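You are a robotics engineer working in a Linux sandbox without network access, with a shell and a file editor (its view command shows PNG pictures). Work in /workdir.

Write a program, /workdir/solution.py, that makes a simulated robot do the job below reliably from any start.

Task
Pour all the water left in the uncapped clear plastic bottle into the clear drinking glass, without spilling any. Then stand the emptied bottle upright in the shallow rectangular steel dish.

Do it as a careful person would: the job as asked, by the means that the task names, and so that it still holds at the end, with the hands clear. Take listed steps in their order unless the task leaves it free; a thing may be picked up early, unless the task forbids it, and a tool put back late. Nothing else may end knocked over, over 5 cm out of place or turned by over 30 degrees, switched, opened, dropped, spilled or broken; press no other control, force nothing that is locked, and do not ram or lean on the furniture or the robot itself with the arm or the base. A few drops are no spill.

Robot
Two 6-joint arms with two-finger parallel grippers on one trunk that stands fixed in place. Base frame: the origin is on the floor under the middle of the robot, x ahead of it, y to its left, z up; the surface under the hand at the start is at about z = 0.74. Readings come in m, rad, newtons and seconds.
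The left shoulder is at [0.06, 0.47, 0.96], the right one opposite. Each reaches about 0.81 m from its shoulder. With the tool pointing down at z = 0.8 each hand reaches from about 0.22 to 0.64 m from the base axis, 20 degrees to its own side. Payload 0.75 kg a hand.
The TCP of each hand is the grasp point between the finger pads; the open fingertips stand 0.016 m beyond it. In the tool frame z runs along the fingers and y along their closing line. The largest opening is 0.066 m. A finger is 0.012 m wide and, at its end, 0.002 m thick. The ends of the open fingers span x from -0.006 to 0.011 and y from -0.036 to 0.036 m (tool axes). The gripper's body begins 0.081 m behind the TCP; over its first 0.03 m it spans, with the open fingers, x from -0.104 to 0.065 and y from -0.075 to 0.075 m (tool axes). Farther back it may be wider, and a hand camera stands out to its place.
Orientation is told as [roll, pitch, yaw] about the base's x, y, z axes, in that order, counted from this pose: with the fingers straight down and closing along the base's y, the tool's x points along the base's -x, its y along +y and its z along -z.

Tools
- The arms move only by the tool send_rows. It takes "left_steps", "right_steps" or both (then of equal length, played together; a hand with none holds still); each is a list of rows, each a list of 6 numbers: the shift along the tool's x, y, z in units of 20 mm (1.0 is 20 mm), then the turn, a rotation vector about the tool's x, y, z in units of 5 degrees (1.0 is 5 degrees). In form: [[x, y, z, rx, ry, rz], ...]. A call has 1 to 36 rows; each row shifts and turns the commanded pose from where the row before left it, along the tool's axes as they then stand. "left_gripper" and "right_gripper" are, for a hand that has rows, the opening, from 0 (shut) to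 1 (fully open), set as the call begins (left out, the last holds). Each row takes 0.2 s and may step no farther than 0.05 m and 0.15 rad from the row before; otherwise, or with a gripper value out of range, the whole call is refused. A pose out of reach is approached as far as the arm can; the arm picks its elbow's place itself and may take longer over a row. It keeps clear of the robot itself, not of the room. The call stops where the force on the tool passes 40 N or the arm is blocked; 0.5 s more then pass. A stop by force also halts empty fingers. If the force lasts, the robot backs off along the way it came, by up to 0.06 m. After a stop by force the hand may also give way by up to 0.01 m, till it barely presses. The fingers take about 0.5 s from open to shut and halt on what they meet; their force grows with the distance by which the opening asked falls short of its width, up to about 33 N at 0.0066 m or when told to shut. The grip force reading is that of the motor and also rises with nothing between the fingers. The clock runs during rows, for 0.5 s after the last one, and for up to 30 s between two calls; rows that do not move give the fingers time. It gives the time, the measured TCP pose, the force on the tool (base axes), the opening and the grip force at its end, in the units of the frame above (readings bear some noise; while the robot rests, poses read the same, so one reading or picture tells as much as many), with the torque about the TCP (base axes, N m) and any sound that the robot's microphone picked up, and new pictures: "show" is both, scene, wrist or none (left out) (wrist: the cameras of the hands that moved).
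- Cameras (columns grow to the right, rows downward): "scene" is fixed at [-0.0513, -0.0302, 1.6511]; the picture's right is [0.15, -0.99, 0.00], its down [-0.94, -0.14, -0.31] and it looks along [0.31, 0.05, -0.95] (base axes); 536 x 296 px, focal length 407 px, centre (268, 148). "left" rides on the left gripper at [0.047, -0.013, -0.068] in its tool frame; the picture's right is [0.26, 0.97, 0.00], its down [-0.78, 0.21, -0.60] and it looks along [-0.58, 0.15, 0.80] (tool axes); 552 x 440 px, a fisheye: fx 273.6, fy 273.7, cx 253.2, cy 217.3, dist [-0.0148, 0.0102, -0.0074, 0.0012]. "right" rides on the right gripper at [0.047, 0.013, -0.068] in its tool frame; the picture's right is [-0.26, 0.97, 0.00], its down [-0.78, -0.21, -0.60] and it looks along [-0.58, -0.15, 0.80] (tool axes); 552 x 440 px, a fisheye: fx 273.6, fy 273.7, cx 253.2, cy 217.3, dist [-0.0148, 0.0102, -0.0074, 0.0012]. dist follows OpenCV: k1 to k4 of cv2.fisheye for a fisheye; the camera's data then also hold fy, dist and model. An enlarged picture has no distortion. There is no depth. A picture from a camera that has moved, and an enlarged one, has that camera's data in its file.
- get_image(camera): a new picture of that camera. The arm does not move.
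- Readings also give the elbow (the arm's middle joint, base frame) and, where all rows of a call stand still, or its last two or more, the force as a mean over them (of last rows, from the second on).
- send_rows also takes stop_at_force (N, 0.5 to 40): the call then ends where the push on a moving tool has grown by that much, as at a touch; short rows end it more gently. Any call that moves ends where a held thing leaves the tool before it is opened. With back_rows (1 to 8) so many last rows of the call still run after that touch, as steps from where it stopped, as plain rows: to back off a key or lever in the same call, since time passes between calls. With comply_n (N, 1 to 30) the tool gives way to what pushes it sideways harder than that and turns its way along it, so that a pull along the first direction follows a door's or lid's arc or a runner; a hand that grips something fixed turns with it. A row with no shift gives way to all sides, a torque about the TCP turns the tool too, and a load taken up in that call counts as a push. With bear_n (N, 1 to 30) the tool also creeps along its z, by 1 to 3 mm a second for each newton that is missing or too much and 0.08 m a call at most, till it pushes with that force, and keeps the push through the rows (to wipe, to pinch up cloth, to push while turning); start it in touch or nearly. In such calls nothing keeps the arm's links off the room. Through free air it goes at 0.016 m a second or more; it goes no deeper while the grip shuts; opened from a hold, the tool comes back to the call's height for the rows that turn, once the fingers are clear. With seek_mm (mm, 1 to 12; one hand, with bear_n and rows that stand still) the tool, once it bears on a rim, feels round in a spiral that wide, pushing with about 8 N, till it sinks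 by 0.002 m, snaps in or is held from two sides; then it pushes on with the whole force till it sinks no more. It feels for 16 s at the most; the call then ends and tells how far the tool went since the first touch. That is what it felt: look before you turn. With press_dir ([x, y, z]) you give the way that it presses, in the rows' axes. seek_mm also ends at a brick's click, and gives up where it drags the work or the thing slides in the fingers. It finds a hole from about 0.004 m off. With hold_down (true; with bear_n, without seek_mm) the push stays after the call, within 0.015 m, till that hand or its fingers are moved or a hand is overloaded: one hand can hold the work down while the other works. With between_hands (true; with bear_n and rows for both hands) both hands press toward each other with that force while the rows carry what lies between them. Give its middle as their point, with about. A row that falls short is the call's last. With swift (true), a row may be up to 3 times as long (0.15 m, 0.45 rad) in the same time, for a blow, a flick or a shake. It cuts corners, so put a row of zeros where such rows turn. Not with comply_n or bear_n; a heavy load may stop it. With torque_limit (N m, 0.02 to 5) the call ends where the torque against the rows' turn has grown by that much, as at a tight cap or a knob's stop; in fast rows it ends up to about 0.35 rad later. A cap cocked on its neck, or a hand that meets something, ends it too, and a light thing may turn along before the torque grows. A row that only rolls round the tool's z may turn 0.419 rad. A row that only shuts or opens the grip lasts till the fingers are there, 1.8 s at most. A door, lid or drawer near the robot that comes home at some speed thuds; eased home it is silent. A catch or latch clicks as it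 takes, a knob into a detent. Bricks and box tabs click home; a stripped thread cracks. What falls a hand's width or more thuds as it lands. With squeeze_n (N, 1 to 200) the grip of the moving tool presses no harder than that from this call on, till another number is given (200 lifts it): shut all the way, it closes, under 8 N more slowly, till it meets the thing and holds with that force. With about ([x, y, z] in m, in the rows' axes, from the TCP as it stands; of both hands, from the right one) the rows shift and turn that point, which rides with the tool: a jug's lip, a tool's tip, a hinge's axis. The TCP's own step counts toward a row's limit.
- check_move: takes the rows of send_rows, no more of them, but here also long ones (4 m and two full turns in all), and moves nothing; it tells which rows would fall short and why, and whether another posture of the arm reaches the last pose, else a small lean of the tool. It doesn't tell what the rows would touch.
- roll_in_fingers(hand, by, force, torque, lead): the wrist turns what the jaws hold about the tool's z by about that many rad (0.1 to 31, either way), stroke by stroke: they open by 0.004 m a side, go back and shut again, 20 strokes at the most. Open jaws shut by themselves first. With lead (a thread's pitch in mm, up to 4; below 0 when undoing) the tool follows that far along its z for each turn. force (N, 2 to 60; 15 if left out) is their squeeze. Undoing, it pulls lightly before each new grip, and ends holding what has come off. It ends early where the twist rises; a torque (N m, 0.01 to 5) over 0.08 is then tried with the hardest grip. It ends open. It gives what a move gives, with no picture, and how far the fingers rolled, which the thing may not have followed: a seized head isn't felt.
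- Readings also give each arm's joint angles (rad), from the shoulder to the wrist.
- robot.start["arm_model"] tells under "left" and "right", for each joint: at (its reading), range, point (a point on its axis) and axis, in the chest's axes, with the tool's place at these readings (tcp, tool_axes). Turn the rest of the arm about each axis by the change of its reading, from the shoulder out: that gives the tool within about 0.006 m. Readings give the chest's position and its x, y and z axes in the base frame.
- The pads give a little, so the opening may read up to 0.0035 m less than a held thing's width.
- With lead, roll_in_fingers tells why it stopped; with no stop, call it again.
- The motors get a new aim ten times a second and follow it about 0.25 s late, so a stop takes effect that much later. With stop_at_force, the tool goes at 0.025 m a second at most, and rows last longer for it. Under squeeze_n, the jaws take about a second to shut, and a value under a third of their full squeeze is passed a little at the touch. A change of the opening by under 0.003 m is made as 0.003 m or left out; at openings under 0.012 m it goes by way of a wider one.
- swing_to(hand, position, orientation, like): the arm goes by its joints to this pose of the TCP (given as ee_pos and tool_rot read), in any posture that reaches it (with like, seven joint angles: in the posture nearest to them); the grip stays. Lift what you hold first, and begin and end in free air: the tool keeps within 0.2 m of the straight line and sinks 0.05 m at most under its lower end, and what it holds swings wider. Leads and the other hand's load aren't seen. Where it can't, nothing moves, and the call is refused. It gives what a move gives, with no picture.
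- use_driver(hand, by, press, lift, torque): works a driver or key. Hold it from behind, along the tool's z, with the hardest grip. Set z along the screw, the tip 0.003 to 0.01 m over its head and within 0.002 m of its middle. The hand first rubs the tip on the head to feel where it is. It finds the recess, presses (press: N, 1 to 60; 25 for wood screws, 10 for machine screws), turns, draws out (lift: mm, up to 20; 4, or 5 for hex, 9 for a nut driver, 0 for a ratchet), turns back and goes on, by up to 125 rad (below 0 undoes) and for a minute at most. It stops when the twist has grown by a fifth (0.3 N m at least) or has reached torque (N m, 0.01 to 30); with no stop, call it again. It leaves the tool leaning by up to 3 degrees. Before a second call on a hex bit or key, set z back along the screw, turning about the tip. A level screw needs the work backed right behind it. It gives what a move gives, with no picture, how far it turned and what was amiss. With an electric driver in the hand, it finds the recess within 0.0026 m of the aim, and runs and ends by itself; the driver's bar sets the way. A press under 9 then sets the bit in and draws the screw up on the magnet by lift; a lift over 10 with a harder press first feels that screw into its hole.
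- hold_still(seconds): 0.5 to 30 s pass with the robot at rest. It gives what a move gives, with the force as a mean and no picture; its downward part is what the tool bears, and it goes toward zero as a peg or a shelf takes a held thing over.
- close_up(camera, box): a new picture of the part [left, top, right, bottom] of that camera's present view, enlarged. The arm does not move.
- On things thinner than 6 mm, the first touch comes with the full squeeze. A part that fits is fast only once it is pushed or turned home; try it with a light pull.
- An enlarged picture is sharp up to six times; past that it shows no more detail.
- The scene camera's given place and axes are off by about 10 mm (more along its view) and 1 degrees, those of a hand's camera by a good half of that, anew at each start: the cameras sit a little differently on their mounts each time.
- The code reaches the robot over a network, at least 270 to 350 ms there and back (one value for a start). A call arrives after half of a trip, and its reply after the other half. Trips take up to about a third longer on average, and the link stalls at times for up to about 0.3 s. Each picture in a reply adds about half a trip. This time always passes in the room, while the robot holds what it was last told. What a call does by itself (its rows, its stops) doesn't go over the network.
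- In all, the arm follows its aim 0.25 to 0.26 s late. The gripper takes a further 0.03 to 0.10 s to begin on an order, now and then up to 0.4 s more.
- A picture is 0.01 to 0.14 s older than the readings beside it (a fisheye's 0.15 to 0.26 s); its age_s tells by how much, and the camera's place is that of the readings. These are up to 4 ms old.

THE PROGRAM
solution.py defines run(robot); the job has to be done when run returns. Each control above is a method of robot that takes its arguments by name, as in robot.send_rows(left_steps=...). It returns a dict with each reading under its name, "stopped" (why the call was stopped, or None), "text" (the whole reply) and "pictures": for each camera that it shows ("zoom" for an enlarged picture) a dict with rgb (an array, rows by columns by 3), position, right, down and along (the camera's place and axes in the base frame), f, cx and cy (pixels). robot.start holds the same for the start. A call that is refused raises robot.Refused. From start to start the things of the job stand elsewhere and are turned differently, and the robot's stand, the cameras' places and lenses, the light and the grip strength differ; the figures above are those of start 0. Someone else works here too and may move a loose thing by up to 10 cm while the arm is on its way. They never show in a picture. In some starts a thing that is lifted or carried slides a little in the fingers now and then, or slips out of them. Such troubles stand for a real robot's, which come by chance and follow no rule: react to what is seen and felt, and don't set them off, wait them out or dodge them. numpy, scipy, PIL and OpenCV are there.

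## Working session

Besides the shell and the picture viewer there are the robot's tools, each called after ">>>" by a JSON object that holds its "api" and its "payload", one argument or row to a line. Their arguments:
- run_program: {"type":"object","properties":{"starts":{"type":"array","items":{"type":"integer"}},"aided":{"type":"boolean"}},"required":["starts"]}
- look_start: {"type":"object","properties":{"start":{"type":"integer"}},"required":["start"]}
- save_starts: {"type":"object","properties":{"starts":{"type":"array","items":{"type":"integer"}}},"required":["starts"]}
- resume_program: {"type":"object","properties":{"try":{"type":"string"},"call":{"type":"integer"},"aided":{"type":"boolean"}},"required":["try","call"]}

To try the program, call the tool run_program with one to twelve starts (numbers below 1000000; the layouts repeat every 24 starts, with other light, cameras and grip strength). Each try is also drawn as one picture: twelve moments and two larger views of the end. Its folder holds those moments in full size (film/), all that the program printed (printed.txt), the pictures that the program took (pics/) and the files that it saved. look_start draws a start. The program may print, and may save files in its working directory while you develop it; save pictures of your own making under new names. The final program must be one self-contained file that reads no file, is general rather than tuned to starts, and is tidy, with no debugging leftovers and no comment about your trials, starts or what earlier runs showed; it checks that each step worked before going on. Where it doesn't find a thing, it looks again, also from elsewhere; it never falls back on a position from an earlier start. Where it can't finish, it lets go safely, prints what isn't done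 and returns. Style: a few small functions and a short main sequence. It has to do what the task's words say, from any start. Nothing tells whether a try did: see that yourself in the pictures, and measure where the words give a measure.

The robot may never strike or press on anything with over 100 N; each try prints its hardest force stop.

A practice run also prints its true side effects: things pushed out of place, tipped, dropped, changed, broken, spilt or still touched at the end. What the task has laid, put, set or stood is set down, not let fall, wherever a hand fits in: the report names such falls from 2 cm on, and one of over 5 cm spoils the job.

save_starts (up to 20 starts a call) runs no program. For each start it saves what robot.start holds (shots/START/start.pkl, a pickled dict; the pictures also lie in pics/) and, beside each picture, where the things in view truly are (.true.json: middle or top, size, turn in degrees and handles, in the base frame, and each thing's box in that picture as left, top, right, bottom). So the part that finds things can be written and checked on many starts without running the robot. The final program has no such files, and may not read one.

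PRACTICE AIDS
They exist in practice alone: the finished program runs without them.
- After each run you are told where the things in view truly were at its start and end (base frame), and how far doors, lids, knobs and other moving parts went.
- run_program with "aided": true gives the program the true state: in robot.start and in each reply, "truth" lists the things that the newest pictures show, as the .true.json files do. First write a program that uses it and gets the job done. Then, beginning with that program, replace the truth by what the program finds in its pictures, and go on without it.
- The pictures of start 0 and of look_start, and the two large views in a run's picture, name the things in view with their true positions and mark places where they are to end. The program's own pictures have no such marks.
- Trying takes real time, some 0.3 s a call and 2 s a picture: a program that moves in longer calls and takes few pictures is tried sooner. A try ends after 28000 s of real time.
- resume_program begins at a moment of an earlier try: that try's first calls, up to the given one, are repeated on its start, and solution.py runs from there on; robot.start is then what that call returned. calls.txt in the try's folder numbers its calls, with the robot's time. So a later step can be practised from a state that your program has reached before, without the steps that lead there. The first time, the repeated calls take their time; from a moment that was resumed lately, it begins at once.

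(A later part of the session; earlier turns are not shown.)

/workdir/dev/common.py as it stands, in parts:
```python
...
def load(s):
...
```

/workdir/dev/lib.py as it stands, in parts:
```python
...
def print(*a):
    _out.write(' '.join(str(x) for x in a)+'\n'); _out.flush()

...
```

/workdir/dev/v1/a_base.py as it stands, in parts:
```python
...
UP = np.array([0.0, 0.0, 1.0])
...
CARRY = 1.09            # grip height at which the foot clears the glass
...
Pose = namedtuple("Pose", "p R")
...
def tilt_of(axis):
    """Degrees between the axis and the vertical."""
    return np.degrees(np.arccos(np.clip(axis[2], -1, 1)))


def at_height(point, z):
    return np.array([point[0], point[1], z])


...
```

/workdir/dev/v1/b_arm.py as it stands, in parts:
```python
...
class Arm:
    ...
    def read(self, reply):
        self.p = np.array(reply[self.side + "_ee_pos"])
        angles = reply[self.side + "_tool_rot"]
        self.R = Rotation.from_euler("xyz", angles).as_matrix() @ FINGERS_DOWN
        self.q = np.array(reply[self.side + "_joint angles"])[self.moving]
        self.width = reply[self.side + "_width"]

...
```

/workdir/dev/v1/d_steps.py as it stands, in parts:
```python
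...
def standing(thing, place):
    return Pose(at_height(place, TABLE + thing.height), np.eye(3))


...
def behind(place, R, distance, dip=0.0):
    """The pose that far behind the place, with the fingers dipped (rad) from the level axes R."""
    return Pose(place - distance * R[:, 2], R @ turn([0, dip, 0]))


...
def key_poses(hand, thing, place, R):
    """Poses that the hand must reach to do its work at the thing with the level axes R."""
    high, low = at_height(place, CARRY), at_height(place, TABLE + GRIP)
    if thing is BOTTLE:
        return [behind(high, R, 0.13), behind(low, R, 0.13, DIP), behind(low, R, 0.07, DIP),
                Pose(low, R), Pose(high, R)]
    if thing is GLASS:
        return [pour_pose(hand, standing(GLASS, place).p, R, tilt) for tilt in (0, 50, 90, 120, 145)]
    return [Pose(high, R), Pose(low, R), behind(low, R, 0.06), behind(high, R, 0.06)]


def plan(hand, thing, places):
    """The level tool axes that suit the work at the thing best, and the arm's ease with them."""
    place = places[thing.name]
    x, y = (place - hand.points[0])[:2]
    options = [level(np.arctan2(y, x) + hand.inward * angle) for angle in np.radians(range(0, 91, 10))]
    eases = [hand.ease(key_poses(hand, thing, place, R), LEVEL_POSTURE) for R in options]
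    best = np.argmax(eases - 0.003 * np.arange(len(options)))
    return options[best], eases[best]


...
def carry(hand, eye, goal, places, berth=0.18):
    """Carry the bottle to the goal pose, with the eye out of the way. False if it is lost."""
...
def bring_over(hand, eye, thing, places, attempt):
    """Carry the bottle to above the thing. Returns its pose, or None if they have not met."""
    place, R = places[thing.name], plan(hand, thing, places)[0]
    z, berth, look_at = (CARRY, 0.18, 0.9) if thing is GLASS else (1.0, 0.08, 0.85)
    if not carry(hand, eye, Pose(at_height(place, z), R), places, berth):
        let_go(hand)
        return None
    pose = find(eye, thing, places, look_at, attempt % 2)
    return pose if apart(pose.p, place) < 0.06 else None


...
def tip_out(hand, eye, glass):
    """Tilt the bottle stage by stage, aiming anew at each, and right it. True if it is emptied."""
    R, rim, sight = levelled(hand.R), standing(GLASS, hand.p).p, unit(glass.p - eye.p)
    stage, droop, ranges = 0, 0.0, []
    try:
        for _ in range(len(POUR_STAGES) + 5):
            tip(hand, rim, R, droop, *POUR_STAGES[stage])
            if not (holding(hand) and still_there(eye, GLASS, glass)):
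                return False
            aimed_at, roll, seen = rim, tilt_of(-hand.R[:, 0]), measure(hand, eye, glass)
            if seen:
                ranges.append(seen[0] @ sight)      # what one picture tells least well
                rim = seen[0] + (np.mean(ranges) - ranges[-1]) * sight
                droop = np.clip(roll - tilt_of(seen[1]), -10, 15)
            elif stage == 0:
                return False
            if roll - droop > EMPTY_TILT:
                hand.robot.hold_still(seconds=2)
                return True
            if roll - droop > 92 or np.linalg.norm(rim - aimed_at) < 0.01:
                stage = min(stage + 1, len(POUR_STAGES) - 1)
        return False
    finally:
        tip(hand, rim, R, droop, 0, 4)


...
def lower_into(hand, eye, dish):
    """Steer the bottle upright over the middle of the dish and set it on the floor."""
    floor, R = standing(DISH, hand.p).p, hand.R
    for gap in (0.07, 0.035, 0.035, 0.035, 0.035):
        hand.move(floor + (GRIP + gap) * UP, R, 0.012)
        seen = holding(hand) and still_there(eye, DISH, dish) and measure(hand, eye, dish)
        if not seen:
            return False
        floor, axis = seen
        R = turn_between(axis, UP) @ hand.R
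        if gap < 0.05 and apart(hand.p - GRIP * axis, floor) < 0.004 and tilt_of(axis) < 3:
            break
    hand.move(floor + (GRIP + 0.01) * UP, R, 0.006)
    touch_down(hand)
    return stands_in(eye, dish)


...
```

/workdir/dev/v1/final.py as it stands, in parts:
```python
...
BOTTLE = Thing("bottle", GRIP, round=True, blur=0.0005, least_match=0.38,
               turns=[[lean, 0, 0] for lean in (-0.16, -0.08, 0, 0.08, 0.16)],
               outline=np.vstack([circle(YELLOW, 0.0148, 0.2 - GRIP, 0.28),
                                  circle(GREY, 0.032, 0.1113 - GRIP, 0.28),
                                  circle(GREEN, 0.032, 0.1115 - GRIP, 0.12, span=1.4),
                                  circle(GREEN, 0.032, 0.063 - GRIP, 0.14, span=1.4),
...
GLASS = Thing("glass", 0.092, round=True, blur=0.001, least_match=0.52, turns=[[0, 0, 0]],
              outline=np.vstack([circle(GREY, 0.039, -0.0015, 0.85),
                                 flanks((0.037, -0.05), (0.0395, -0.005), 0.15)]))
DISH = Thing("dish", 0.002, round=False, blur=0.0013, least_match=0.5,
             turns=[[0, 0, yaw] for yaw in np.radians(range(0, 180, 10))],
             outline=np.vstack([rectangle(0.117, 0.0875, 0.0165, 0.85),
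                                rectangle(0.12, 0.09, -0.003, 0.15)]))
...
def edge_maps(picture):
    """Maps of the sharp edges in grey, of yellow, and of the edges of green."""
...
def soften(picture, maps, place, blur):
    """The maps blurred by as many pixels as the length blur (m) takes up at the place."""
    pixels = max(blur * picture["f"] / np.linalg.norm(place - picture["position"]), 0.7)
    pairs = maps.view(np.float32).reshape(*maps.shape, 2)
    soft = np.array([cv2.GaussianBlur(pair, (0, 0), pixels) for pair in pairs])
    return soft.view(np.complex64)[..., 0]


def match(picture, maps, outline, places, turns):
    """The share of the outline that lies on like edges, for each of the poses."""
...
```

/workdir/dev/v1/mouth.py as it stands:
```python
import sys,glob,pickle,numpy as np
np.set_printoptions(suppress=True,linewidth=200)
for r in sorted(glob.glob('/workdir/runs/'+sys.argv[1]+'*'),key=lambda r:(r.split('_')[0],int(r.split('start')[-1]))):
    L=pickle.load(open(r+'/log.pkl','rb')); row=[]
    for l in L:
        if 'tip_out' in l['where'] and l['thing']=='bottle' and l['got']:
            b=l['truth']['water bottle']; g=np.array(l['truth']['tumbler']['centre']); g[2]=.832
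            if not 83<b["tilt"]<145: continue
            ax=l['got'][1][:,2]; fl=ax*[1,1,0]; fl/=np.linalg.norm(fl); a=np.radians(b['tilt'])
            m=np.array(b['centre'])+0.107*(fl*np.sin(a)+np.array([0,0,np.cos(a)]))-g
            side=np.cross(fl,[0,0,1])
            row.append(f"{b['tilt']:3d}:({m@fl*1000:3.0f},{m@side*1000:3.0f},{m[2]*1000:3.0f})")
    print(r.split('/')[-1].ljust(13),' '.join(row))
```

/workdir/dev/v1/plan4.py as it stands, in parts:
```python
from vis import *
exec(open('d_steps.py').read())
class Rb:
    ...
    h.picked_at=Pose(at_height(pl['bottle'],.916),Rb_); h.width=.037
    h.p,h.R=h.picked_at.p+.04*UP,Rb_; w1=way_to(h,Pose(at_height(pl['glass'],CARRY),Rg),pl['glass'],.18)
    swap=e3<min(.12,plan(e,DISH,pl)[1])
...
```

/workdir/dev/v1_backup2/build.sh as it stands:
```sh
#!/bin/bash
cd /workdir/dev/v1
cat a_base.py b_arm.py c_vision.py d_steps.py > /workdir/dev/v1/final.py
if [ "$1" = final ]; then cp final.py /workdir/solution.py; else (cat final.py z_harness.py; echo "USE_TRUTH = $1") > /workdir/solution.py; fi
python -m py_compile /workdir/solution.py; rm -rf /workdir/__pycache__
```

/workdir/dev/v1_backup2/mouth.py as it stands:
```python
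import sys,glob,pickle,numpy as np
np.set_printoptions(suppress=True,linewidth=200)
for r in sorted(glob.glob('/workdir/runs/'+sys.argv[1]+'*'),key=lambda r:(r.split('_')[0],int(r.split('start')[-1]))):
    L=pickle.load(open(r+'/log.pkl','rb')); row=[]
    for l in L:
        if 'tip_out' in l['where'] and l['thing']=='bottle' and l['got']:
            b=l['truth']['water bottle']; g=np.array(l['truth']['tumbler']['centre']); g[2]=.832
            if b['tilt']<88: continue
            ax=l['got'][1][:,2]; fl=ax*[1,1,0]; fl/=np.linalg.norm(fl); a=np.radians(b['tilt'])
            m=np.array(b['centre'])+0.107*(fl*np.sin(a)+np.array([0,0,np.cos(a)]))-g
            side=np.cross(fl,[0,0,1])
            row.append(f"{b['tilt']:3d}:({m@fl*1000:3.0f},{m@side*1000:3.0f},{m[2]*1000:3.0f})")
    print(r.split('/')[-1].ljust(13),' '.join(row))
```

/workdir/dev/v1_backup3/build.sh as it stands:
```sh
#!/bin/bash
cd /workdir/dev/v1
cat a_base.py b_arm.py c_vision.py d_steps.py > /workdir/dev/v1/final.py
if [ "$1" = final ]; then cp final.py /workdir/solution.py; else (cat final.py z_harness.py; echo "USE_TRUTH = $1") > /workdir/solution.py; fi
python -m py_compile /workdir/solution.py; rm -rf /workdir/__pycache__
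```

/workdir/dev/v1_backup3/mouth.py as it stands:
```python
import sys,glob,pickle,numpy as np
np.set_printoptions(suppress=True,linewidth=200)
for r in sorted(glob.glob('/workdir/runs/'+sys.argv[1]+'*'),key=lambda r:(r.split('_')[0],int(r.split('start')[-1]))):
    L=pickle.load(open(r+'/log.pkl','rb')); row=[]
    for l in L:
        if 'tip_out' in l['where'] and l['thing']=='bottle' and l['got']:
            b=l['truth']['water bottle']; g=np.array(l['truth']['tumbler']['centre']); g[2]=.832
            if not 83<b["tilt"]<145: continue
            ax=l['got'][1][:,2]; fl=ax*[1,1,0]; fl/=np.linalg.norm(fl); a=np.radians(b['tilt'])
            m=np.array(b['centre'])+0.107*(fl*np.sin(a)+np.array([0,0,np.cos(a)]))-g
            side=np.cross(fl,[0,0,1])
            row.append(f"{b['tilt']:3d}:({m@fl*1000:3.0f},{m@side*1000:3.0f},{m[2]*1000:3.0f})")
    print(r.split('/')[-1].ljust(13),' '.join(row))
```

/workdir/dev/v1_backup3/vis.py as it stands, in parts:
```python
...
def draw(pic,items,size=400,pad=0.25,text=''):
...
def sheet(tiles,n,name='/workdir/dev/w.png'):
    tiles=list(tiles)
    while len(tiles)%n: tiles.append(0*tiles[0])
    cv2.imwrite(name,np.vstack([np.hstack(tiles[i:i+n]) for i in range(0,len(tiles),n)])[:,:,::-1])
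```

```bash
cd /workdir/dev/v1; python - <<'EOF'
def sub(f,a,b):
    s=open(f).read(); assert s.count(a)==1,(f,a,s.count(a)); open(f,'w').write(s.replace(a,b))
sub('d_steps.py','''    return [Pose(high, R), Pose(low, R), behind(low, R, 0.06), behind(high, R, 0.06)]''','''    return [Pose(low + 0.08 * UP, R), Pose(low, R), behind(low, R, 0.06), behind(high, R, 0.06)]''')
sub('d_steps.py','''    """Poses that the hand must reach to do its work at the thing with the level axes R."""''','''    """Poses that the hand passes, in order, in its work at the thing with the level axes R."""''')
sub('d_steps.py','''    place, R = places[thing.name], plan(hand, thing, places)[0]
    z, berth, look_at = (CARRY, 0.18, 0.9) if thing is GLASS else (1.0, 0.08, 0.85)
    if not carry(hand, eye, Pose(at_height(place, z), R), places, berth):
''','''    place = places[thing.name]
    goal = key_poses(hand, thing, place, plan(hand, thing, places)[0])[0]
    berth, look_at = (0.18, 0.9) if thing is GLASS else (0.08, 0.85)
    if not carry(hand, eye, goal, places, berth):
''')
sub('d_steps.py','standing(GLASS, hand.p).p, unit','standing(GLASS, glass.p).p, unit')
sub('d_steps.py','floor, R = standing(DISH, hand.p).p, hand.R','floor, R = standing(DISH, dish.p).p, hand.R')
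sub('plan4.py',"Pose(at_height(pl['glass'],CARRY),Rg)","key_poses(h,GLASS,pl['glass'],Rg)[0]")
EOF
python plan4.py | awk '{print}' | cut -c1-90 | sed -n '2p;13p;14p;19p;21p'; ./build.sh False
```

```text
1 left [0.27 0.3  0.32] [0.37 0.37] 25 49 low rows 29
12 left [0.4  0.11 0.28] [0.11 0.13] 24 51 low rows 34
13 left swap [0.4  0.17 0.1  0.4  0.3 ] [0.18 0.19 0.4 ] 24 28 26
18 left [0.4  0.28 0.28] [0.26 0.26] 27 49 low rows 30
20 left [0.24 0.28 0.22] [0.33 0.29] 26 42 low rows 21
```

>>> {"api": "run_program", "payload": {
  "starts": [1020,1015,1021,1018,1008,1031],
  "aided": true
}}

```text
start 1020: the program ran to its end; ended at 218 s after 122 calls; force stops 0; side effects: none; picture: runs/020_start1020/film.png
truly, at the start (base frame, m): water bottle middle [0.402, 0.102, 0.846], turned 32.0 degrees; tumbler middle [0.276, 0.354, 0.786], turned 81.0 degrees; steel parts dish top [0.312, -0.212, 0.742], turned 64.0 degrees; steel parts dish middle [0.312, -0.212, 0.75], turned 64.0 degrees; cell checker middle [0.53, -0.11, 0.749], turned -90.0 degrees; elevator stick middle [0.582, 0.053, 0.81], turned to 0.0 degrees (shut 0.0, open 26.0); aileron gimbal middle [0.582, 0.053, 0.777], turned to 0.0 degrees (shut 0.0, open 26.0); kitchen scale tare button middle [0.479, 0.285, 0.759], slid to -0.0 (shut 0.0, open 0.002); radio transmitter middle [0.584, 0.1, 0.768], turned -90.0 degrees
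truly, at the end (base frame, m): water bottle middle [0.311, -0.211, 0.849], turned 36.0 degrees; tumbler middle [0.276, 0.354, 0.786], turned 81.0 degrees; steel parts dish top [0.312, -0.212, 0.742], turned 64.0 degrees; steel parts dish middle [0.312, -0.212, 0.75], turned 64.0 degrees; cell checker middle [0.53, -0.11, 0.749], turned -90.0 degrees; three-cell battery pack middle [0.528, -0.346, 0.754], turned -76.0 degrees
truly, parts that move: elevator stick turns from 0 (shut) to 26 (open) degrees: 0 at the start, 0 to 0 on the way, 0 at the end; aileron gimbal turns from 0 (shut) to 26 (open) degrees: 0 at the start, 0 to 0 on the way, 0 at the end; kitchen scale tare button slides from 0 (shut) to 2 (open) mm: -0 at the start, -0 to -0 on the way, -0 at the end; steel box latch turns from 0 (shut) to 110 (open) degrees: -0 at the start, -0 to -0 on the way, -0 at the end; throttle stick turns from -26 (shut) to 26 (open) degrees: -26 at the start, -26 to -26 on the way, -26 at the end; transmitter power switch slides from 0 (shut) to 10 (open) mm: 0 at the start, 0 to 0 on the way, 0 at the end; rudder gimbal turns from 0 (shut) to 26 (open) degrees: 0 at the start, 0 to 0 on the way, 0 at the end; left case latch turns from 0 (shut) to 146 (open) degrees: 146 at the start, 146 to 146 on the way, 146 at the end

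start 1015: the program ran to its end; ended at 358 s after 191 calls; force stops 0; side effects: none; picture: runs/020_start1015/film.png
truly, at the start (base frame, m): water bottle middle [0.325, 0.094, 0.846], turned 8.0 degrees; tumbler middle [0.467, 0.166, 0.786], turned -180.0 degrees; steel parts dish top [0.447, -0.113, 0.742], turned -36.0 degrees; steel parts dish middle [0.447, -0.113, 0.75], turned -36.0 degrees; kitchen scale tare button middle [0.529, 0.285, 0.759], slid to -0.0 (shut 0.0, open 0.002); elevator stick middle [0.632, 0.053, 0.81], turned to 0.0 degrees (shut 0.0, open 26.0); radio transmitter middle [0.634, 0.1, 0.768], turned -90.0 degrees; rudder gimbal middle [0.632, 0.147, 0.777], turned to 0.0 degrees (shut 0.0, open 26.0)
truly, at the end (base frame, m): water bottle middle [0.33, 0.088, 0.846], turned 13.0 degrees; tumbler middle [0.467, 0.166, 0.786], turned -180.0 degrees; steel parts dish top [0.447, -0.113, 0.742], turned -36.0 degrees; kitchen scale tare button middle [0.529, 0.285, 0.759], slid to -0.0 (shut 0.0, open 0.002); elevator stick middle [0.632, 0.053, 0.81], turned to 0.0 degrees (shut 0.0, open 26.0); radio transmitter middle [0.634, 0.1, 0.768], turned -90.0 degrees; rudder gimbal middle [0.632, 0.147, 0.777], turned to 0.0 degrees (shut 0.0, open 26.0); aileron gimbal middle [0.632, 0.053, 0.777], turned to 0.0 degrees (shut 0.0, open 26.0); steel parts dish middle [0.447, -0.113, 0.75], turned -36.0 degrees
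truly, parts that move: kitchen scale tare button slides from 0 (shut) to 2 (open) mm: -0 at the start, -0 to -0 on the way, -0 at the end; elevator stick turns from 0 (shut) to 26 (open) degrees: 0 at the start, 0 to 0 on the way, 0 at the end; rudder gimbal turns from 0 (shut) to 26 (open) degrees: 0 at the start, 0 to 0 on the way, 0 at the end; aileron gimbal turns from 0 (shut) to 26 (open) degrees: 0 at the start, 0 to 0 on the way, 0 at the end; checker step key slides from 0 (shut) to 2 (open) mm: -0 at the start, -0 to -0 on the way, -0 at the end; steel box latch turns from 0 (shut) to 110 (open) degrees: -0 at the start, -0 to -0 on the way, -0 at the end; throttle stick turns from -26 (shut) to 26 (open) degrees: -26 at the start, -26 to -26 on the way, -26 at the end; transmitter power switch slides from 0 (shut) to 10 (open) mm: 0 at the start, 0 to 0 on the way, 0 at the end
Not done: pouring the water into the glass and standing the bottle in the dish, because the bottle could not be kept over the glass.

start 1021: the program ran to its end; ended at 261 s after 146 calls; force stops 0; side effects: none; picture: runs/020_start1021/film.png
truly, at the start (base frame, m): water bottle middle [0.405, 0.047, 0.846], turned 19.0 degrees; tumbler middle [0.265, 0.296, 0.786], turned -165.0 degrees; steel parts dish top [0.366, -0.239, 0.742], turned 12.0 degrees; kitchen scale tare button middle [0.479, 0.285, 0.759], slid to -0.0 (shut 0.0, open 0.002); throttle stick middle [0.568, 0.147, 0.806], turned to -26.0 degrees (shut -26.0, open 26.0); steel parts dish middle [0.366, -0.239, 0.75], turned 12.0 degrees; cell checker middle [0.53, -0.11, 0.749], turned -90.0 degrees; elevator stick middle [0.582, 0.053, 0.81], turned to 0.0 degrees (shut 0.0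, open 26.0); lid middle [0.35, 0.45, 0.746], turned -90.0 degrees; rudder gimbal middle [0.582, 0.147, 0.777], turned to 0.0 degrees (shut 0.0, open 26.0); aileron gimbal middle [0.582, 0.053, 0.777], turned to 0.0 degrees (shut 0.0, open 26.0); radio transmitter middle [0.584, 0.1, 0.768], turned -90.0 degrees; kitchen scale middle [0.565, 0.34, 0.749], turned -90.0 degrees; checker lead middle [0.599, -0.15, 0.743]; steel box latch middle [0.695, 0.23, 0.817], turned to -0.0 degrees (shut 0.0, open 110.0); checker plug middle [0.629, -0.206, 0.745], turned 175.0 degrees
truly, at the end (base frame, m): water bottle middle [0.368, -0.242, 0.849], turned 25.0 degrees; tumbler middle [0.265, 0.296, 0.786], turned -165.0 degrees; steel parts dish top [0.366, -0.239, 0.742], turned 12.0 degrees; steel parts dish middle [0.366, -0.239, 0.75], turned 12.0 degrees; three-cell battery pack middle [0.528, -0.345, 0.754], turned -76.0 degrees; elevator stick middle [0.582, 0.053, 0.81], turned to 0.0 degrees (shut 0.0, open 26.0); transmitter power switch middle [0.542, 0.105, 0.79], slid to 0.0 (shut 0.0, open 0.01); throttle stick middle [0.568, 0.147, 0.806], turned to -26.0 degrees (shut -26.0, open 26.0); four-cell battery pack middle [0.6, -0.33, 0.754], turned -99.0 degrees; aileron gimbal middle [0.582, 0.053, 0.777], turned to 0.0 degrees (shut 0.0, open 26.0); motor hold switch middle [0.628, 0.034, 0.804], turned to 18.0 degrees (shut -18.0, open 18.0); cell checker middle [0.53, -0.11, 0.749], turned -90.0 degrees; radio transmitter middle [0.584, 0.1, 0.768], turned -90.0 degrees; rudder gimbal middle [0.582, 0.147, 0.777], turned to 0.0 degrees (shut 0.0, open 26.0)
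truly, parts that move: kitchen scale tare button slides from 0 (shut) to 2 (open) mm: -0 at the start, -0 to -0 on the way, -0 at the end; throttle stick turns from -26 (shut) to 26 (open) degrees: -26 at the start, -26 to -26 on the way, -26 at the end; elevator stick turns from 0 (shut) to 26 (open) degrees: 0 at the start, 0 to 0 on the way, 0 at the end; rudder gimbal turns from 0 (shut) to 26 (open) degrees: 0 at the start, 0 to 0 on the way, 0 at the end; aileron gimbal turns from 0 (shut) to 26 (open) degrees: 0 at the start, 0 to 0 on the way, 0 at the end; steel box latch turns from 0 (shut) to 110 (open) degrees: -0 at the start, -0 to -0 on the way, -0 at the end; transmitter power switch slides from 0 (shut) to 10 (open) mm: 0 at the start, 0 to 0 on the way, 0 at the end; motor hold switch turns from -18 (shut) to 18 (open) degrees: 18 at the start, 18 to 18 on the way, 18 at the end

start 1018: the program ran to its end; ended at 197 s after 117 calls; force stops 0; side effects: none; picture: runs/020_start1018/film.png
truly, at the start (base frame, m): water bottle middle [0.504, 0.051, 0.846], turned -114.0 degrees; tumbler middle [0.339, 0.272, 0.786], turned 17.0 degrees; steel parts dish top [0.342, -0.166, 0.742], turned 13.0 degrees; kitchen scale tare button middle [0.579, 0.285, 0.759], slid to -0.0 (shut 0.0, open 0.002); steel parts dish middle [0.342, -0.166, 0.75], turned 13.0 degrees; throttle stick middle [0.668, 0.147, 0.806], turned to -26.0 degrees (shut -26.0, open 26.0); lid middle [0.45, 0.45, 0.746], turned -90.0 degrees; rudder gimbal middle [0.682, 0.147, 0.777], turned to 0.0 degrees (shut 0.0, open 26.0); radio transmitter middle [0.684, 0.1, 0.768], turned -90.0 degrees; elevator stick middle [0.682, 0.053, 0.81], turned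 to 0.0 degrees (shut 0.0, open 26.0); kitchen scale middle [0.665, 0.34, 0.749], turned -90.0 degrees; aileron gimbal middle [0.682, 0.053, 0.777], turned to 0.0 degrees (shut 0.0, open 26.0)
truly, at the end (base frame, m): water bottle middle [0.342, -0.167, 0.849], turned -126.0 degrees; tumbler middle [0.339, 0.272, 0.786], turned 17.0 degrees; steel parts dish top [0.342, -0.166, 0.742], turned 13.0 degrees; steel parts dish middle [0.342, -0.166, 0.75], turned 13.0 degrees
truly, parts that move: kitchen scale tare button slides from 0 (shut) to 2 (open) mm: -0 at the start, -0 to -0 on the way, -0 at the end; throttle stick turns from -26 (shut) to 26 (open) degrees: -26 at the start, -26 to -26 on the way, -26 at the end; rudder gimbal turns from 0 (shut) to 26 (open) degrees: 0 at the start, 0 to 0 on the way, 0 at the end; elevator stick turns from 0 (shut) to 26 (open) degrees: 0 at the start, 0 to 0 on the way, 0 at the end; aileron gimbal turns from 0 (shut) to 26 (open) degrees: 0 at the start, 0 to 0 on the way, 0 at the end; motor hold switch turns from -18 (shut) to 18 (open) degrees: 18 at the start, 18 to 18 on the way, 18 at the end; steel box latch turns from 0 (shut) to 110 (open) degrees: -0 at the start, -0 to -0 on the way, -0 at the end; transmitter power switch slides from 0 (shut) to 10 (open) mm: 0 at the start, 0 to 0 on the way, 0 at the end

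start 1008: the program ran to its end; ended at 202 s after 113 calls; force stops 0; side effects: none; picture: runs/020_start1008/film.png
truly, at the start (base frame, m): water bottle middle [0.234, 0.071, 0.846], turned 26.0 degrees; tumbler middle [0.38, 0.137, 0.786], turned 155.0 degrees; steel parts dish top [0.256, -0.107, 0.742], turned -5.0 degrees; steel parts dish middle [0.256, -0.107, 0.75], turned -5.0 degrees; checker step key middle [0.512, -0.138, 0.759], slid to -0.0 (shut 0.0, open 0.002); cell checker middle [0.53, -0.11, 0.749], turned -90.0 degrees; elevator stick middle [0.582, 0.053, 0.81], turned to 0.0 degrees (shut 0.0, open 26.0); aileron gimbal middle [0.582, 0.053, 0.777], turned to 0.0 degrees (shut 0.0, open 26.0); checker lead middle [0.599, -0.15, 0.743]; radio transmitter middle [0.584, 0.1, 0.768], turned -90.0 degrees; kitchen scale tare button middle [0.479, 0.285, 0.759], slid to -0.0 (shut 0.0, open 0.002); three-cell battery pack middle [0.528, -0.345, 0.754], turned -76.0 degrees; checker plug middle [0.629, -0.206, 0.745], turned 175.0 degrees; rudder gimbal middle [0.582, 0.147, 0.777], turned to 0.0 degrees (shut 0.0, open 26.0); lid middle [0.35, 0.45, 0.746], turned -90.0 degrees
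truly, at the end (base frame, m): water bottle middle [0.257, -0.108, 0.849], turned 33.0 degrees; tumbler middle [0.38, 0.137, 0.786], turned 155.0 degrees; steel parts dish top [0.256, -0.107, 0.742], turned -5.0 degrees; steel parts dish middle [0.256, -0.107, 0.75], turned -5.0 degrees
truly, parts that move: checker step key slides from 0 (shut) to 2 (open) mm: -0 at the start, -0 to -0 on the way, -0 at the end; elevator stick turns from 0 (shut) to 26 (open) degrees: 0 at the start, 0 to 0 on the way, 0 at the end; aileron gimbal turns from 0 (shut) to 26 (open) degrees: 0 at the start, 0 to 0 on the way, 0 at the end; kitchen scale tare button slides from 0 (shut) to 2 (open) mm: -0 at the start, -0 to -0 on the way, -0 at the end; rudder gimbal turns from 0 (shut) to 26 (open) degrees: 0 at the start, 0 to 0 on the way, 0 at the end; steel box latch turns from 0 (shut) to 110 (open) degrees: -0 at the start, -0 to -0 on the way, -0 at the end; throttle stick turns from -26 (shut) to 26 (open) degrees: -26 at the start, -26 to -26 on the way, -26 at the end; transmitter power switch slides from 0 (shut) to 10 (open) mm: 0 at the start, 0 to 0 on the way, 0 at the end

start 1031: the program ran to its end; ended at 207 s after 121 calls; force stops 0; side effects: none; picture: runs/020_start1031/film.png
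truly, at the start (base frame, m): water bottle middle [0.439, 0.084, 0.846], turned -153.0 degrees; tumbler middle [0.422, 0.262, 0.786], turned -53.0 degrees; steel parts dish top [0.423, -0.057, 0.742], turned 16.0 degrees; steel parts dish middle [0.423, -0.057, 0.75], turned 16.0 degrees; checker step key middle [0.562, -0.138, 0.759], slid to -0.0 (shut 0.0, open 0.002); cell checker middle [0.58, -0.11, 0.749], turned -90.0 degrees; elevator stick middle [0.632, 0.053, 0.81], turned to 0.0 degrees (shut 0.0, open 26.0); aileron gimbal middle [0.632, 0.053, 0.777], turned to 0.0 degrees (shut 0.0, open 26.0); radio transmitter middle [0.634, 0.1, 0.768], turned -90.0 degrees; kitchen scale tare button middle [0.529, 0.285, 0.759], slid to -0.0 (shut 0.0, open 0.002); lid middle [0.4, 0.45, 0.746], turned -90.0 degrees; checker lead middle [0.649, -0.15, 0.743]; rudder gimbal middle [0.632, 0.147, 0.777], turned to 0.0 degrees (shut 0.0, open 26.0)
truly, at the end (base frame, m): water bottle middle [0.421, -0.059, 0.849], turned -142.0 degrees; tumbler middle [0.422, 0.262, 0.786], turned -53.0 degrees; steel parts dish top [0.423, -0.057, 0.742], turned 16.0 degrees; steel parts dish middle [0.423, -0.057, 0.75], turned 16.0 degrees; elevator stick middle [0.632, 0.053, 0.81], turned to 0.0 degrees (shut 0.0, open 26.0); checker step key middle [0.562, -0.138, 0.759], slid to -0.0 (shut 0.0, open 0.002); cell checker middle [0.58, -0.11, 0.749], turned -90.0 degrees; aileron gimbal middle [0.632, 0.053, 0.777], turned to 0.0 degrees (shut 0.0, open 26.0); three-cell battery pack middle [0.578, -0.346, 0.754], turned -76.0 degrees; radio transmitter middle [0.634, 0.1, 0.768], turned -90.0 degrees; rudder gimbal middle [0.632, 0.147, 0.777], turned to 0.0 degrees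 (shut 0.0, open 26.0); four-cell battery pack middle [0.65, -0.331, 0.754], turned -99.0 degrees
truly, parts that move: checker step key slides from 0 (shut) to 2 (open) mm: -0 at the start, -0 to -0 on the way, -0 at the end; elevator stick turns from 0 (shut) to 26 (open) degrees: 0 at the start, 0 to 0 on the way, 0 at the end; aileron gimbal turns from 0 (shut) to 26 (open) degrees: 0 at the start, 0 to 0 on the way, 0 at the end; kitchen scale tare button slides from 0 (shut) to 2 (open) mm: -0 at the start, -0 to -0 on the way, -0 at the end; rudder gimbal turns from 0 (shut) to 26 (open) degrees: 0 at the start, 0 to 0 on the way, 0 at the end; left case latch turns from 0 (shut) to 146 (open) degrees: 146 at the start, 146 to 146 on the way, 146 at the end; steel box latch turns from 0 (shut) to 110 (open) degrees: -0 at the start, -0 to -0 on the way, -0 at the end; transmitter power switch slides from 0 (shut) to 10 (open) mm: 0 at the start, 0 to 0 on the way, 0 at the end
```

```bash
cd /workdir/dev/v1; python rep.py 020; python mouth.py 020; cut -c1-210 /workdir/runs/020_start1015/out.txt | sed -n '20,110p'
```

```text
020_start1008 end [ 1. -1. 99.] 0 min [0.54, 0.72, 0.6] n 7 6 2 
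      68.2 r clasp 37
020_start1015 end [ 75. 362. 207.] 68 min [0.49, 0.66, 0.64] n 7 8 0 Not done: pouring the water into the glass and standing the bottle in the dish, because the bottle could not be kept over the glass.
      64.2 l clasp 30; 69.5 l clasp 39; 92.6 slide 39>32 tip_out/tip; !!spot 15 pour/tip_out/measure right bottle None None off None [0.45 0.2; 125.7 slide 31>28 tip_out/tip; !!spot 18 pour/tip_out/measure right bottle None None off None [0.34 0.3; 196.0 l clasp 30; 201.4 l clasp 36; !!spot 26 pour/tip_out/measure right bottle None None off None [0.35 0.2; 236.0 slide 36>32 tip_out/tip; 250.3 slide 32>29 tip_out/tip; !!spot 29 pour/tip_out/measure right bottle None None off None [0.45 0.4; 275.6 slide 29>27 tip_out/tip; !!spot 32 pour/tip_out/measure right bottle None None off None [0.34 0.2; 286.6 slide 27>24 tip_out/tip; !!spot 35 pour/tip_out/measure right bottle None None off None [0.42 0.4; !!spot 38 pour/tip_out/measure right bottle None None off None [0.33 0.3; 346.4 slide 23>21 put_back/carry
020_start1018 end [ 0. -1. 99.] 0 min [0.51, 0.7, 0.61] n 6 6 3 
      59.8 l clasp 36
020_start1020 end [-1.  1. 99.] 0 min [0.47, 0.73, 0.66] n 7 6 3 
      71.8 l clasp 32; 76.7 l clasp 37; 93.6 slide 37>34 tip_out/tip; 98.3 slide 34>30 tip_out/tip; 106.5 slide 29>28 tip_out/tip; 153.1 slide 27>23 tip_out/tip; 174.9 slide 23>21 bring_over/carry
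020_start1021 end [ 2. -3. 99.] 0 min [0.46, 0.7, 0.64] n 7 6 2 
      71.7 l clasp 37; 212.7 r clasp 35
020_start1031 end [-2. -2. 99.] 0 min [0.58, 0.71, 0.61] n 8 6 2 
      72.4 l clasp 33; 77.3 l clasp 38
020_start1008  87:(-21,  5, 81) 119:(-14,  3, 43) 134:(-16,  3, 36)
020_start1015 
020_start1018  87:(-22, -3, 78) 118:(-13, -5, 37) 134:(-15, -4, 40)
020_start1020  88:(-19,  7, 79) 118:(-11,  1, 62) 136:(-11, -4, 47)
020_start1021  87:(-23, -3, 74) 119:(-18, -4, 36) 134:(-13, -2, 37)
020_start1031  88:(-16, -8, 84) 120:(-14, -4, 43) 134:(-13, -1, 44)
   spot 9 pour/pick_up/close_in left bottle [0.362 0.106 0.921] [-0.002  0.027  1.   ] off [0.037 0.01  0.001] [0.6  0.59 0.59 0.57 0.6 ] 2.8s
  54.3 l pour/pick_up/close_in                  [0.359 0.175 0.925] w 0.066  [0.325, 0.094, 0.846] 0 0.74 
   spot 10 pour/pick_up/close_in left bottle [0.358 0.1   0.924] [0.017 0.028 0.999] off [0.032 0.004 0.004] [0.51 0.51 0.49 0.49 0.49] 2.1s
  59.7 l pour/pick_up/close_in                  [0.355 0.15  0.92 ] w 0.066  [0.325, 0.094, 0.846] 0 0.74 
  62.0 l pour/pick_up/close_in                  [0.357 0.097 0.924] w 0.066  [0.325, 0.094, 0.846] 0 0.74 
  64.2 l pour/pick_up/clasp/fingers             [0.358 0.096 0.923] w 0.0304  [0.328, 0.093, 0.847] 2 0.739 
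  65.9 l pour/pick_up/clasp/fingers             [0.359 0.096 0.923] w 0.066  [0.325, 0.094, 0.846] 0 0.74 
  67.6 l pour/pick_up/clasp                     [0.358 0.096 0.909] w 0.066  [0.325, 0.094, 0.846] 0 0.74 
  69.5 l pour/pick_up/clasp/fingers             [0.358 0.096 0.909] w 0.0391  [0.328, 0.094, 0.847] 2 0.74 
  71.4 l pour/pick_up                           [0.358 0.096 0.942] w 0.0389  [0.327, 0.094, 0.879] 3 0.77 
  72.7 l pour/pick_up                           [0.358 0.096 0.951] w 0.0389  [0.328, 0.094, 0.887] 2 0.779 
  74.7 r pour/bring_over/carry/park/swing       [ 0.537 -0.422  1.205] w 0.066  [0.327, 0.094, 0.887] 2 0.779 
  81.4 l pour/bring_over/carry                  [0.482 0.171 1.088] w 0.0389  [0.459, 0.159, 1.03] 1 0.923 
  83.5 r pour/bring_over/find/watch/swing       [ 0.382 -0.075  1.179] w 0.066  [0.46, 0.159, 1.03] 1 0.923 
   spot 11 pour/bring_over/find right glass [0.454 0.172 0.824] [ 0.016 -0.002  1.   ] off [-0.013  0.006 -0.008] [0.85 0.45 0.29 0.31 0.7 ] 1.0s
  87.3 l pour/tip_out/tip                       [0.475 0.199 1.09 ] w 0.0389  [0.452, 0.187, 1.031] 2 0.924 
  92.6 l pour/tip_out/tip                       [0.49  0.214 0.984] w 0.0322  [0.509, 0.246, 0.955] 62 0.871 
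   still 12 pour/tip_out glass 0.67 
   spot 13 pour/tip_out/measure right bottle [0.457 0.215 0.976] [-0.574 -0.658  0.488] off [-0.009  0.017 -0.013] [0.47 0.44 0.24 0.27 0.49] 1.9s
  98.6 l pour/tip_out/tip                       [0.526 0.215 1.005] w 0.0322  [0.545, 0.247, 0.976] 62 0.891 
 100.3 l pour/tip_out/tip                       [0.523 0.216 0.983] w 0.0322  [0.545, 0.25, 0.962] 69 0.888 
   still 14 pour/tip_out glass 0.69 
   spot 15 pour/tip_out/measure right bottle None None off None [0.45 0.29 0.39 0.22 0.45 0.39] 2.2s
 106.3 l pour/tip_out/tip                       [0.524 0.216 0.982] w 0.0322  [0.545, 0.251, 0.961] 69 0.887 
 111.1 l pour/tip_out/tip                       [0.511 0.2   1.091] w 0.0312  [0.493, 0.191, 1.02] 6 0.91 
 113.2 r pour/bring_over/carry/park/swing       [ 0.537 -0.422  1.204] w 0.066  [0.492, 0.191, 1.02] 6 0.91 
 115.5 l pour/bring_over/carry                  [0.474 0.2   1.089] w 0.031  [0.451, 0.186, 1.019] 0 0.912 
 117.8 r pour/bring_over/find/watch/swing       [ 0.302 -0.009  1.18 ] w 0.066  [0.451, 0.186, 1.019] 0 0.912 
   spot 16 pour/bring_over/find right glass [0.46  0.166 0.818] [-0.019  0.04   0.999] off [-0.007  0.    -0.014] [0.82 0.48 0.35 0.33 0.66] 1.0s
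 121.0 l pour/tip_out/tip                       [0.48  0.194 1.09 ] w 0.031  [0.458, 0.179, 1.019] 1 0.912 
 125.7 l pour/tip_out/tip                       [0.493 0.209 0.983] w 0.0282  [0.515, 0.247, 0.956] 66 0.876 
   still 17 pour/tip_out glass 0.61 
   spot 18 pour/tip_out/measure right bottle None None off None [0.34 0.33 0.27 0.29 0.32 0.32] 2.3s
 131.8 l pour/tip_out/tip                       [0.493 0.211 0.983] w 0.0282  [0.515, 0.25, 0.956] 66 0.877 
 136.5 l pour/tip_out/tip                       [0.481 0.195 1.092] w 0.028  [0.46, 0.181, 1.017] 1 0.91 
 138.8 r pour/bring_over/carry/park/swing       [ 0.538 -0.422  1.204] w 0.066  [0.459, 0.181, 1.017] 1 0.91 
 140.7 l pour/bring_over/carry                  [0.48  0.193 1.088] w 0.0278  [0.457, 0.179, 1.013] 1 0.906 
 142.8 r pour/bring_over/find/watch/swing       [ 0.381 -0.056  1.18 ] w 0.066  [0.457, 0.179, 1.013] 1 0.906 
   spot 19 pour/bring_over/find right glass [0.453 0.169 0.826] [-0.007  0.014  1.   ] off [-0.014  0.003 -0.006] [0.83 0.37 0.31 0.29 0.69] 1.2s
 147.0 r pour/put_back/carry/park/swing         [ 0.537 -0.423  1.204] w 0.066  [0.457, 0.179, 1.012] 1 0.905 
 154.7 l pour/put_back/carry                    [0.359 0.097 0.952] w 0.0278  [0.33, 0.094, 0.871] 1 0.764 
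 155.9 l pour/put_back/touch_down               [0.359 0.097 0.945] w 0.0278  [0.329, 0.094, 0.865] 1 0.758 
 157.2 l pour/put_back/touch_down               [0.359 0.097 0.939] w 0.0278  [0.329, 0.094, 0.859] 1 0.751 
 158.5 l pour/put_back/touch_down               [0.36  0.096 0.935] w 0.0278  [0.33, 0.093, 0.854] 1 0.747 
 159.8 l pour/put_back/touch_down               [0.359 0.096 0.929] w 0.0278  [0.329, 0.093, 0.849] 1 0.742 
 161.1 l pour/put_back/touch_down               [0.361 0.095 0.927] w 0.0278  [0.33, 0.093, 0.847] 2 0.74 
 162.4 l pour/put_back/touch_down               [0.362 0.095 0.927] w 0.0278  [0.331, 0.092, 0.847] 2 0.739 
 164.1 l pour/put_back/let_go/fingers           [0.361 0.096 0.923] w 0.0658  [0.328, 0.092, 0.846] 0 0.74 
 166.7 l pour/put_back/let_go                   [0.357 0.154 0.967] w 0.0658  [0.328, 0.092, 0.846] 0 0.74 
 169.2 l pour/put_back/let_go                   [0.36  0.154 1.093] w 0.0658  [0.328, 0.092, 0.846] 0 0.74 
 171.2 r pour/pick_up/find/watch/swing          [ 0.361 -0.139  1.131] w 0.066  [0.328, 0.092, 0.846] 0 0.74 
   spot 20 pour/pick_up/find right bottle [0.315 0.093 0.923] [ 0.018 -0.016  1.   ] off [-0.014  0.003  0.003] [0.58 0.36 0.55 0.57 0.67] 2.4s
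 176.0 l pour/pick_up/swing                     [0.304 0.222 1.093] w 0.0658  [0.328, 0.092, 0.846] 0 0.74 
 177.7 l pour/pick_up/fingers                   [0.303 0.223 1.093] w 0.0658  [0.328, 0.092, 0.846] 0 0.74 
   still 21 pour/pick_up bottle 0.54 
 181.1 l pour/pick_up/close_in                  [0.305 0.223 0.919] w 0.0658  [0.328, 0.092, 0.846] 0 0.74 
   spot 22 pour/pick_up/close_in left bottle [0.364 0.105 0.921] [-0.001  0.034  0.999] off [0.036 0.011 0.001] [0.6  0.59 0.59 0.59 0.61] 2.5s
 186.5 l pour/pick_up/close_in                  [0.359 0.174 0.919] w 0.0658  [0.328, 0.092, 0.846] 0 0.74 
   spot 23 pour/pick_up/close_in left bottle [0.361 0.099 0.923] [0.016 0.032 0.999] off [0.032 0.005 0.003] [0.56 0.56 0.56 0.54 0.53] 2.0s
 191.7 l pour/pick_up/close_in                  [0.357 0.15  0.923] w 0.0658  [0.328, 0.092, 0.846] 0 0.74 
 193.9 l pour/pick_up/close_in                  [0.36  0.097 0.924] w 0.0658  [0.328, 0.092, 0.846] 0 0.74 
 196.0 l pour/pick_up/clasp/fingers             [0.36  0.095 0.923] w 0.0304  [0.33, 0.092, 0.847] 1 0.74 
 197.7 l pour/pick_up/clasp/fingers             [0.362 0.095 0.921] w 0.066  [0.328, 0.092, 0.846] 0 0.74 
 199.4 l pour/pick_up/clasp                     [0.361 0.097 0.913] w 0.066  [0.328, 0.092, 0.846] 0 0.74 
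 201.4 l pour/pick_up/clasp/fingers             [0.361 0.097 0.914] w 0.0362  [0.331, 0.092, 0.847] 1 0.74 
 203.3 l pour/pick_up                           [0.362 0.099 0.944] w 0.0362  [0.332, 0.095, 0.876] 2 0.768 
 204.6 l pour/pick_up                           [0.361 0.097 0.954] w 0.0362  [0.331, 0.092, 0.886] 1 0.779 
 206.7 r pour/bring_over/carry/park/swing       [ 0.537 -0.422  1.204] w 0.066  [0.331, 0.092, 0.886] 1 0.779 
 214.2 l pour/bring_over/carry                  [0.47  0.195 1.088] w 0.0362  [0.45, 0.182, 1.025] 3 0.918 
 216.5 r pour/bring_over/find/watch/swing       [ 0.304 -0.014  1.179] w 0.066  [0.45, 0.182, 1.026] 3 0.918 
   spot 24 pour/bring_over/find right glass [0.464 0.17  0.811] [-0.027  0.012  1.   ] off [-0.003  0.004 -0.021] [0.82 0.44 0.37 0.34 0.66] 1.2s
 220.1 l pour/tip_out/tip                       [0.484 0.195 1.09 ] w 0.0362  [0.463, 0.181, 1.027] 2 0.92 
 224.8 l pour/tip_out/tip                       [0.498 0.215 0.98 ] w 0.0362  [0.515, 0.244, 0.96] 69 0.886 
   still 25 pour/tip_out glass 0.63 
   spot 26 pour/tip_out/measure right bottle None None off None [0.35 0.28 0.33 0.46 0.43 0.32] 2.6s
 231.2 l pour/tip_out/tip                       [0.499 0.218 0.985] w 0.0362  [0.515, 0.248, 0.966] 69 0.891 
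 236.0 l pour/tip_out/tip                       [0.485 0.197 1.094] w 0.0317  [0.464, 0.182, 1.025] 1 0.918 
         err [0. 0. 4.] lag [-0.034 -0.001]
 238.2 r pour/bring_over/carry/park/swing       [ 0.537 -0.419  1.204] w 0.066  [0.463, 0.182, 1.025] 1 0.918 
 240.1 l pour/bring_over/carry                  [0.484 0.195 1.09 ] w 0.0317  [0.463, 0.181, 1.02] 2 0.913 
 242.2 r pour/bring_over/find/watch/swing       [ 0.383 -0.052  1.18 ] w 0.066  [0.463, 0.181, 1.02] 2 0.913 
   spot 27 pour/bring_over/find right glass [0.453 0.167 0.829] [0.001 0.017 1.   ] off [-0.014  0.001 -0.003] [0.85 0.42 0.3  0.3  0.69] 1.0s
 245.6 l pour/tip_out/tip                       [0.473 0.196 1.09 ] w 0.0317  [0.453, 0.182, 1.021] 2 0.913 
 250.3 l pour/tip_out/tip                       [0.486 0.21  0.984] w 0.0292  [0.509, 0.247, 0.96] 67 0.883 
   still 28 pour/tip_out glass 0.68 
   spot 29 pour/tip_out/measure right bottle None None off None [0.45 0.44 0.44 0.43 0.47 0.48] 2.4s
 256.5 l pour/tip_out/tip                       [0.486 0.213 0.986] w 0.0292  [0.509, 0.251, 0.961] 68 0.885 
 261.2 l pour/tip_out/tip                       [0.476 0.196 1.091] w 0.0292  [0.454, 0.182, 1.018] 1 0.911 
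 263.2 r pour/bring_over/carry/park/swing       [ 0.538 -0.424  1.204] w 0.066  [0.454, 0.181, 1.018] 1 0.911 
 265.1 l pour/bring_over/carry                  [0.472 0.193 1.093] w 0.0292  [0.451, 0.178, 1.019] 1 0.912 
 267.4 r pour/bring_over/find/watch/swing       [ 0.302 -0.015  1.179] w 0.066  [0.451, 0.179, 1.019] 1 0.912 
```

```bash
cd /workdir/dev/v1; grep "measure" /workdir/runs/020_start1015/out.txt | cut -c1-200; python - <<'EOF'
from vis import *
L=pickle.load(open('/workdir/runs/020_start1015/log.pkl','rb'))
exec(open('d_steps.py').read())
tiles=[]
for i in (13,15,18,26,29,32):
    l=L[i]; pic=l['pics'][-1]; P=Pose(*l['fits'][-1][0]) if len(l['pics'])>1 else None
    for k,p in enumerate(l['pics'][1:]):
        P=Pose(*l['fits'][4+k][0]); maps=soften(p,edge_maps(p),P.p,BOTTLE.blur); c=BOTTLE.outline[:,6]
        sh=[round(float(match(p,maps,BOTTLE.outline[c==j],P.p[None],P.R[None])[0]),2) for j in range(3)]
        print(i,k,round(l['fits'][4+k][1],2),sh,P.p-l['guess'][0],round(tilt_of(l['guess'][1].T@P.R[:,2])))
        if k==0: tiles.append(draw(p,[(BOTTLE,P)],520,0.15,f'{i} {sh}'))
sheet(tiles,3)
EOF
```

```text
   spot 13 pour/tip_out/measure right bottle [0.457 0.215 0.976] [-0.574 -0.658  0.488] off [-0.009  0.017 -0.013] [0.47 0.44 0.24 0.27 0.49] 1.9s
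   spot 15 pour/tip_out/measure right bottle None None off None [0.45 0.29 0.39 0.22 0.45 0.39] 2.2s
   spot 18 pour/tip_out/measure right bottle None None off None [0.34 0.33 0.27 0.29 0.32 0.32] 2.3s
   spot 26 pour/tip_out/measure right bottle None None off None [0.35 0.28 0.33 0.46 0.43 0.32] 2.6s
   spot 29 pour/tip_out/measure right bottle None None off None [0.45 0.44 0.44 0.43 0.47 0.48] 2.4s
   spot 32 pour/tip_out/measure right bottle None None off None [0.34 0.29 0.32 0.3  0.32 0.31] 2.2s
   spot 35 pour/tip_out/measure right bottle None None off None [0.42 0.41 0.28 0.22 0.44 0.44] 2.1s
   spot 38 pour/tip_out/measure right bottle None None off None [0.33 0.31 0.33 0.3  0.31 0.26] 2.1s
13 0 0.49 [0.49, 0.69, 0.25] [-0.033  0.001 -0.007] 7
15 0 0.45 [0.49, 0.63, 0.14] [-0.035 -0.006 -0.005] 7
15 1 0.39 [0.38, 0.66, 0.1] [-0.032 -0.004 -0.005] 8
18 0 0.32 [0.3, 0.63, 0.0] [ 0.035 -0.06  -0.015] 12
18 1 0.32 [0.32, 0.62, 0.0] [ 0.044 -0.051 -0.023] 11
26 0 0.43 [0.45, 0.74, 0.02] [-0.038 -0.028 -0.001] 2
26 1 0.32 [0.31, 0.61, 0.0] [ 0.041 -0.057 -0.022] 11
29 0 0.47 [0.51, 0.65, 0.19] [-0.029 -0.001 -0.01 ] 2
29 1 0.48 [0.54, 0.64, 0.18] [-0.03  -0.003 -0.009] 2
32 0 0.32 [0.32, 0.62, 0.0] [ 0.028 -0.068 -0.012] 12
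32 1 0.31 [0.32, 0.62, 0.0] [ 0.035 -0.061 -0.018] 11
```

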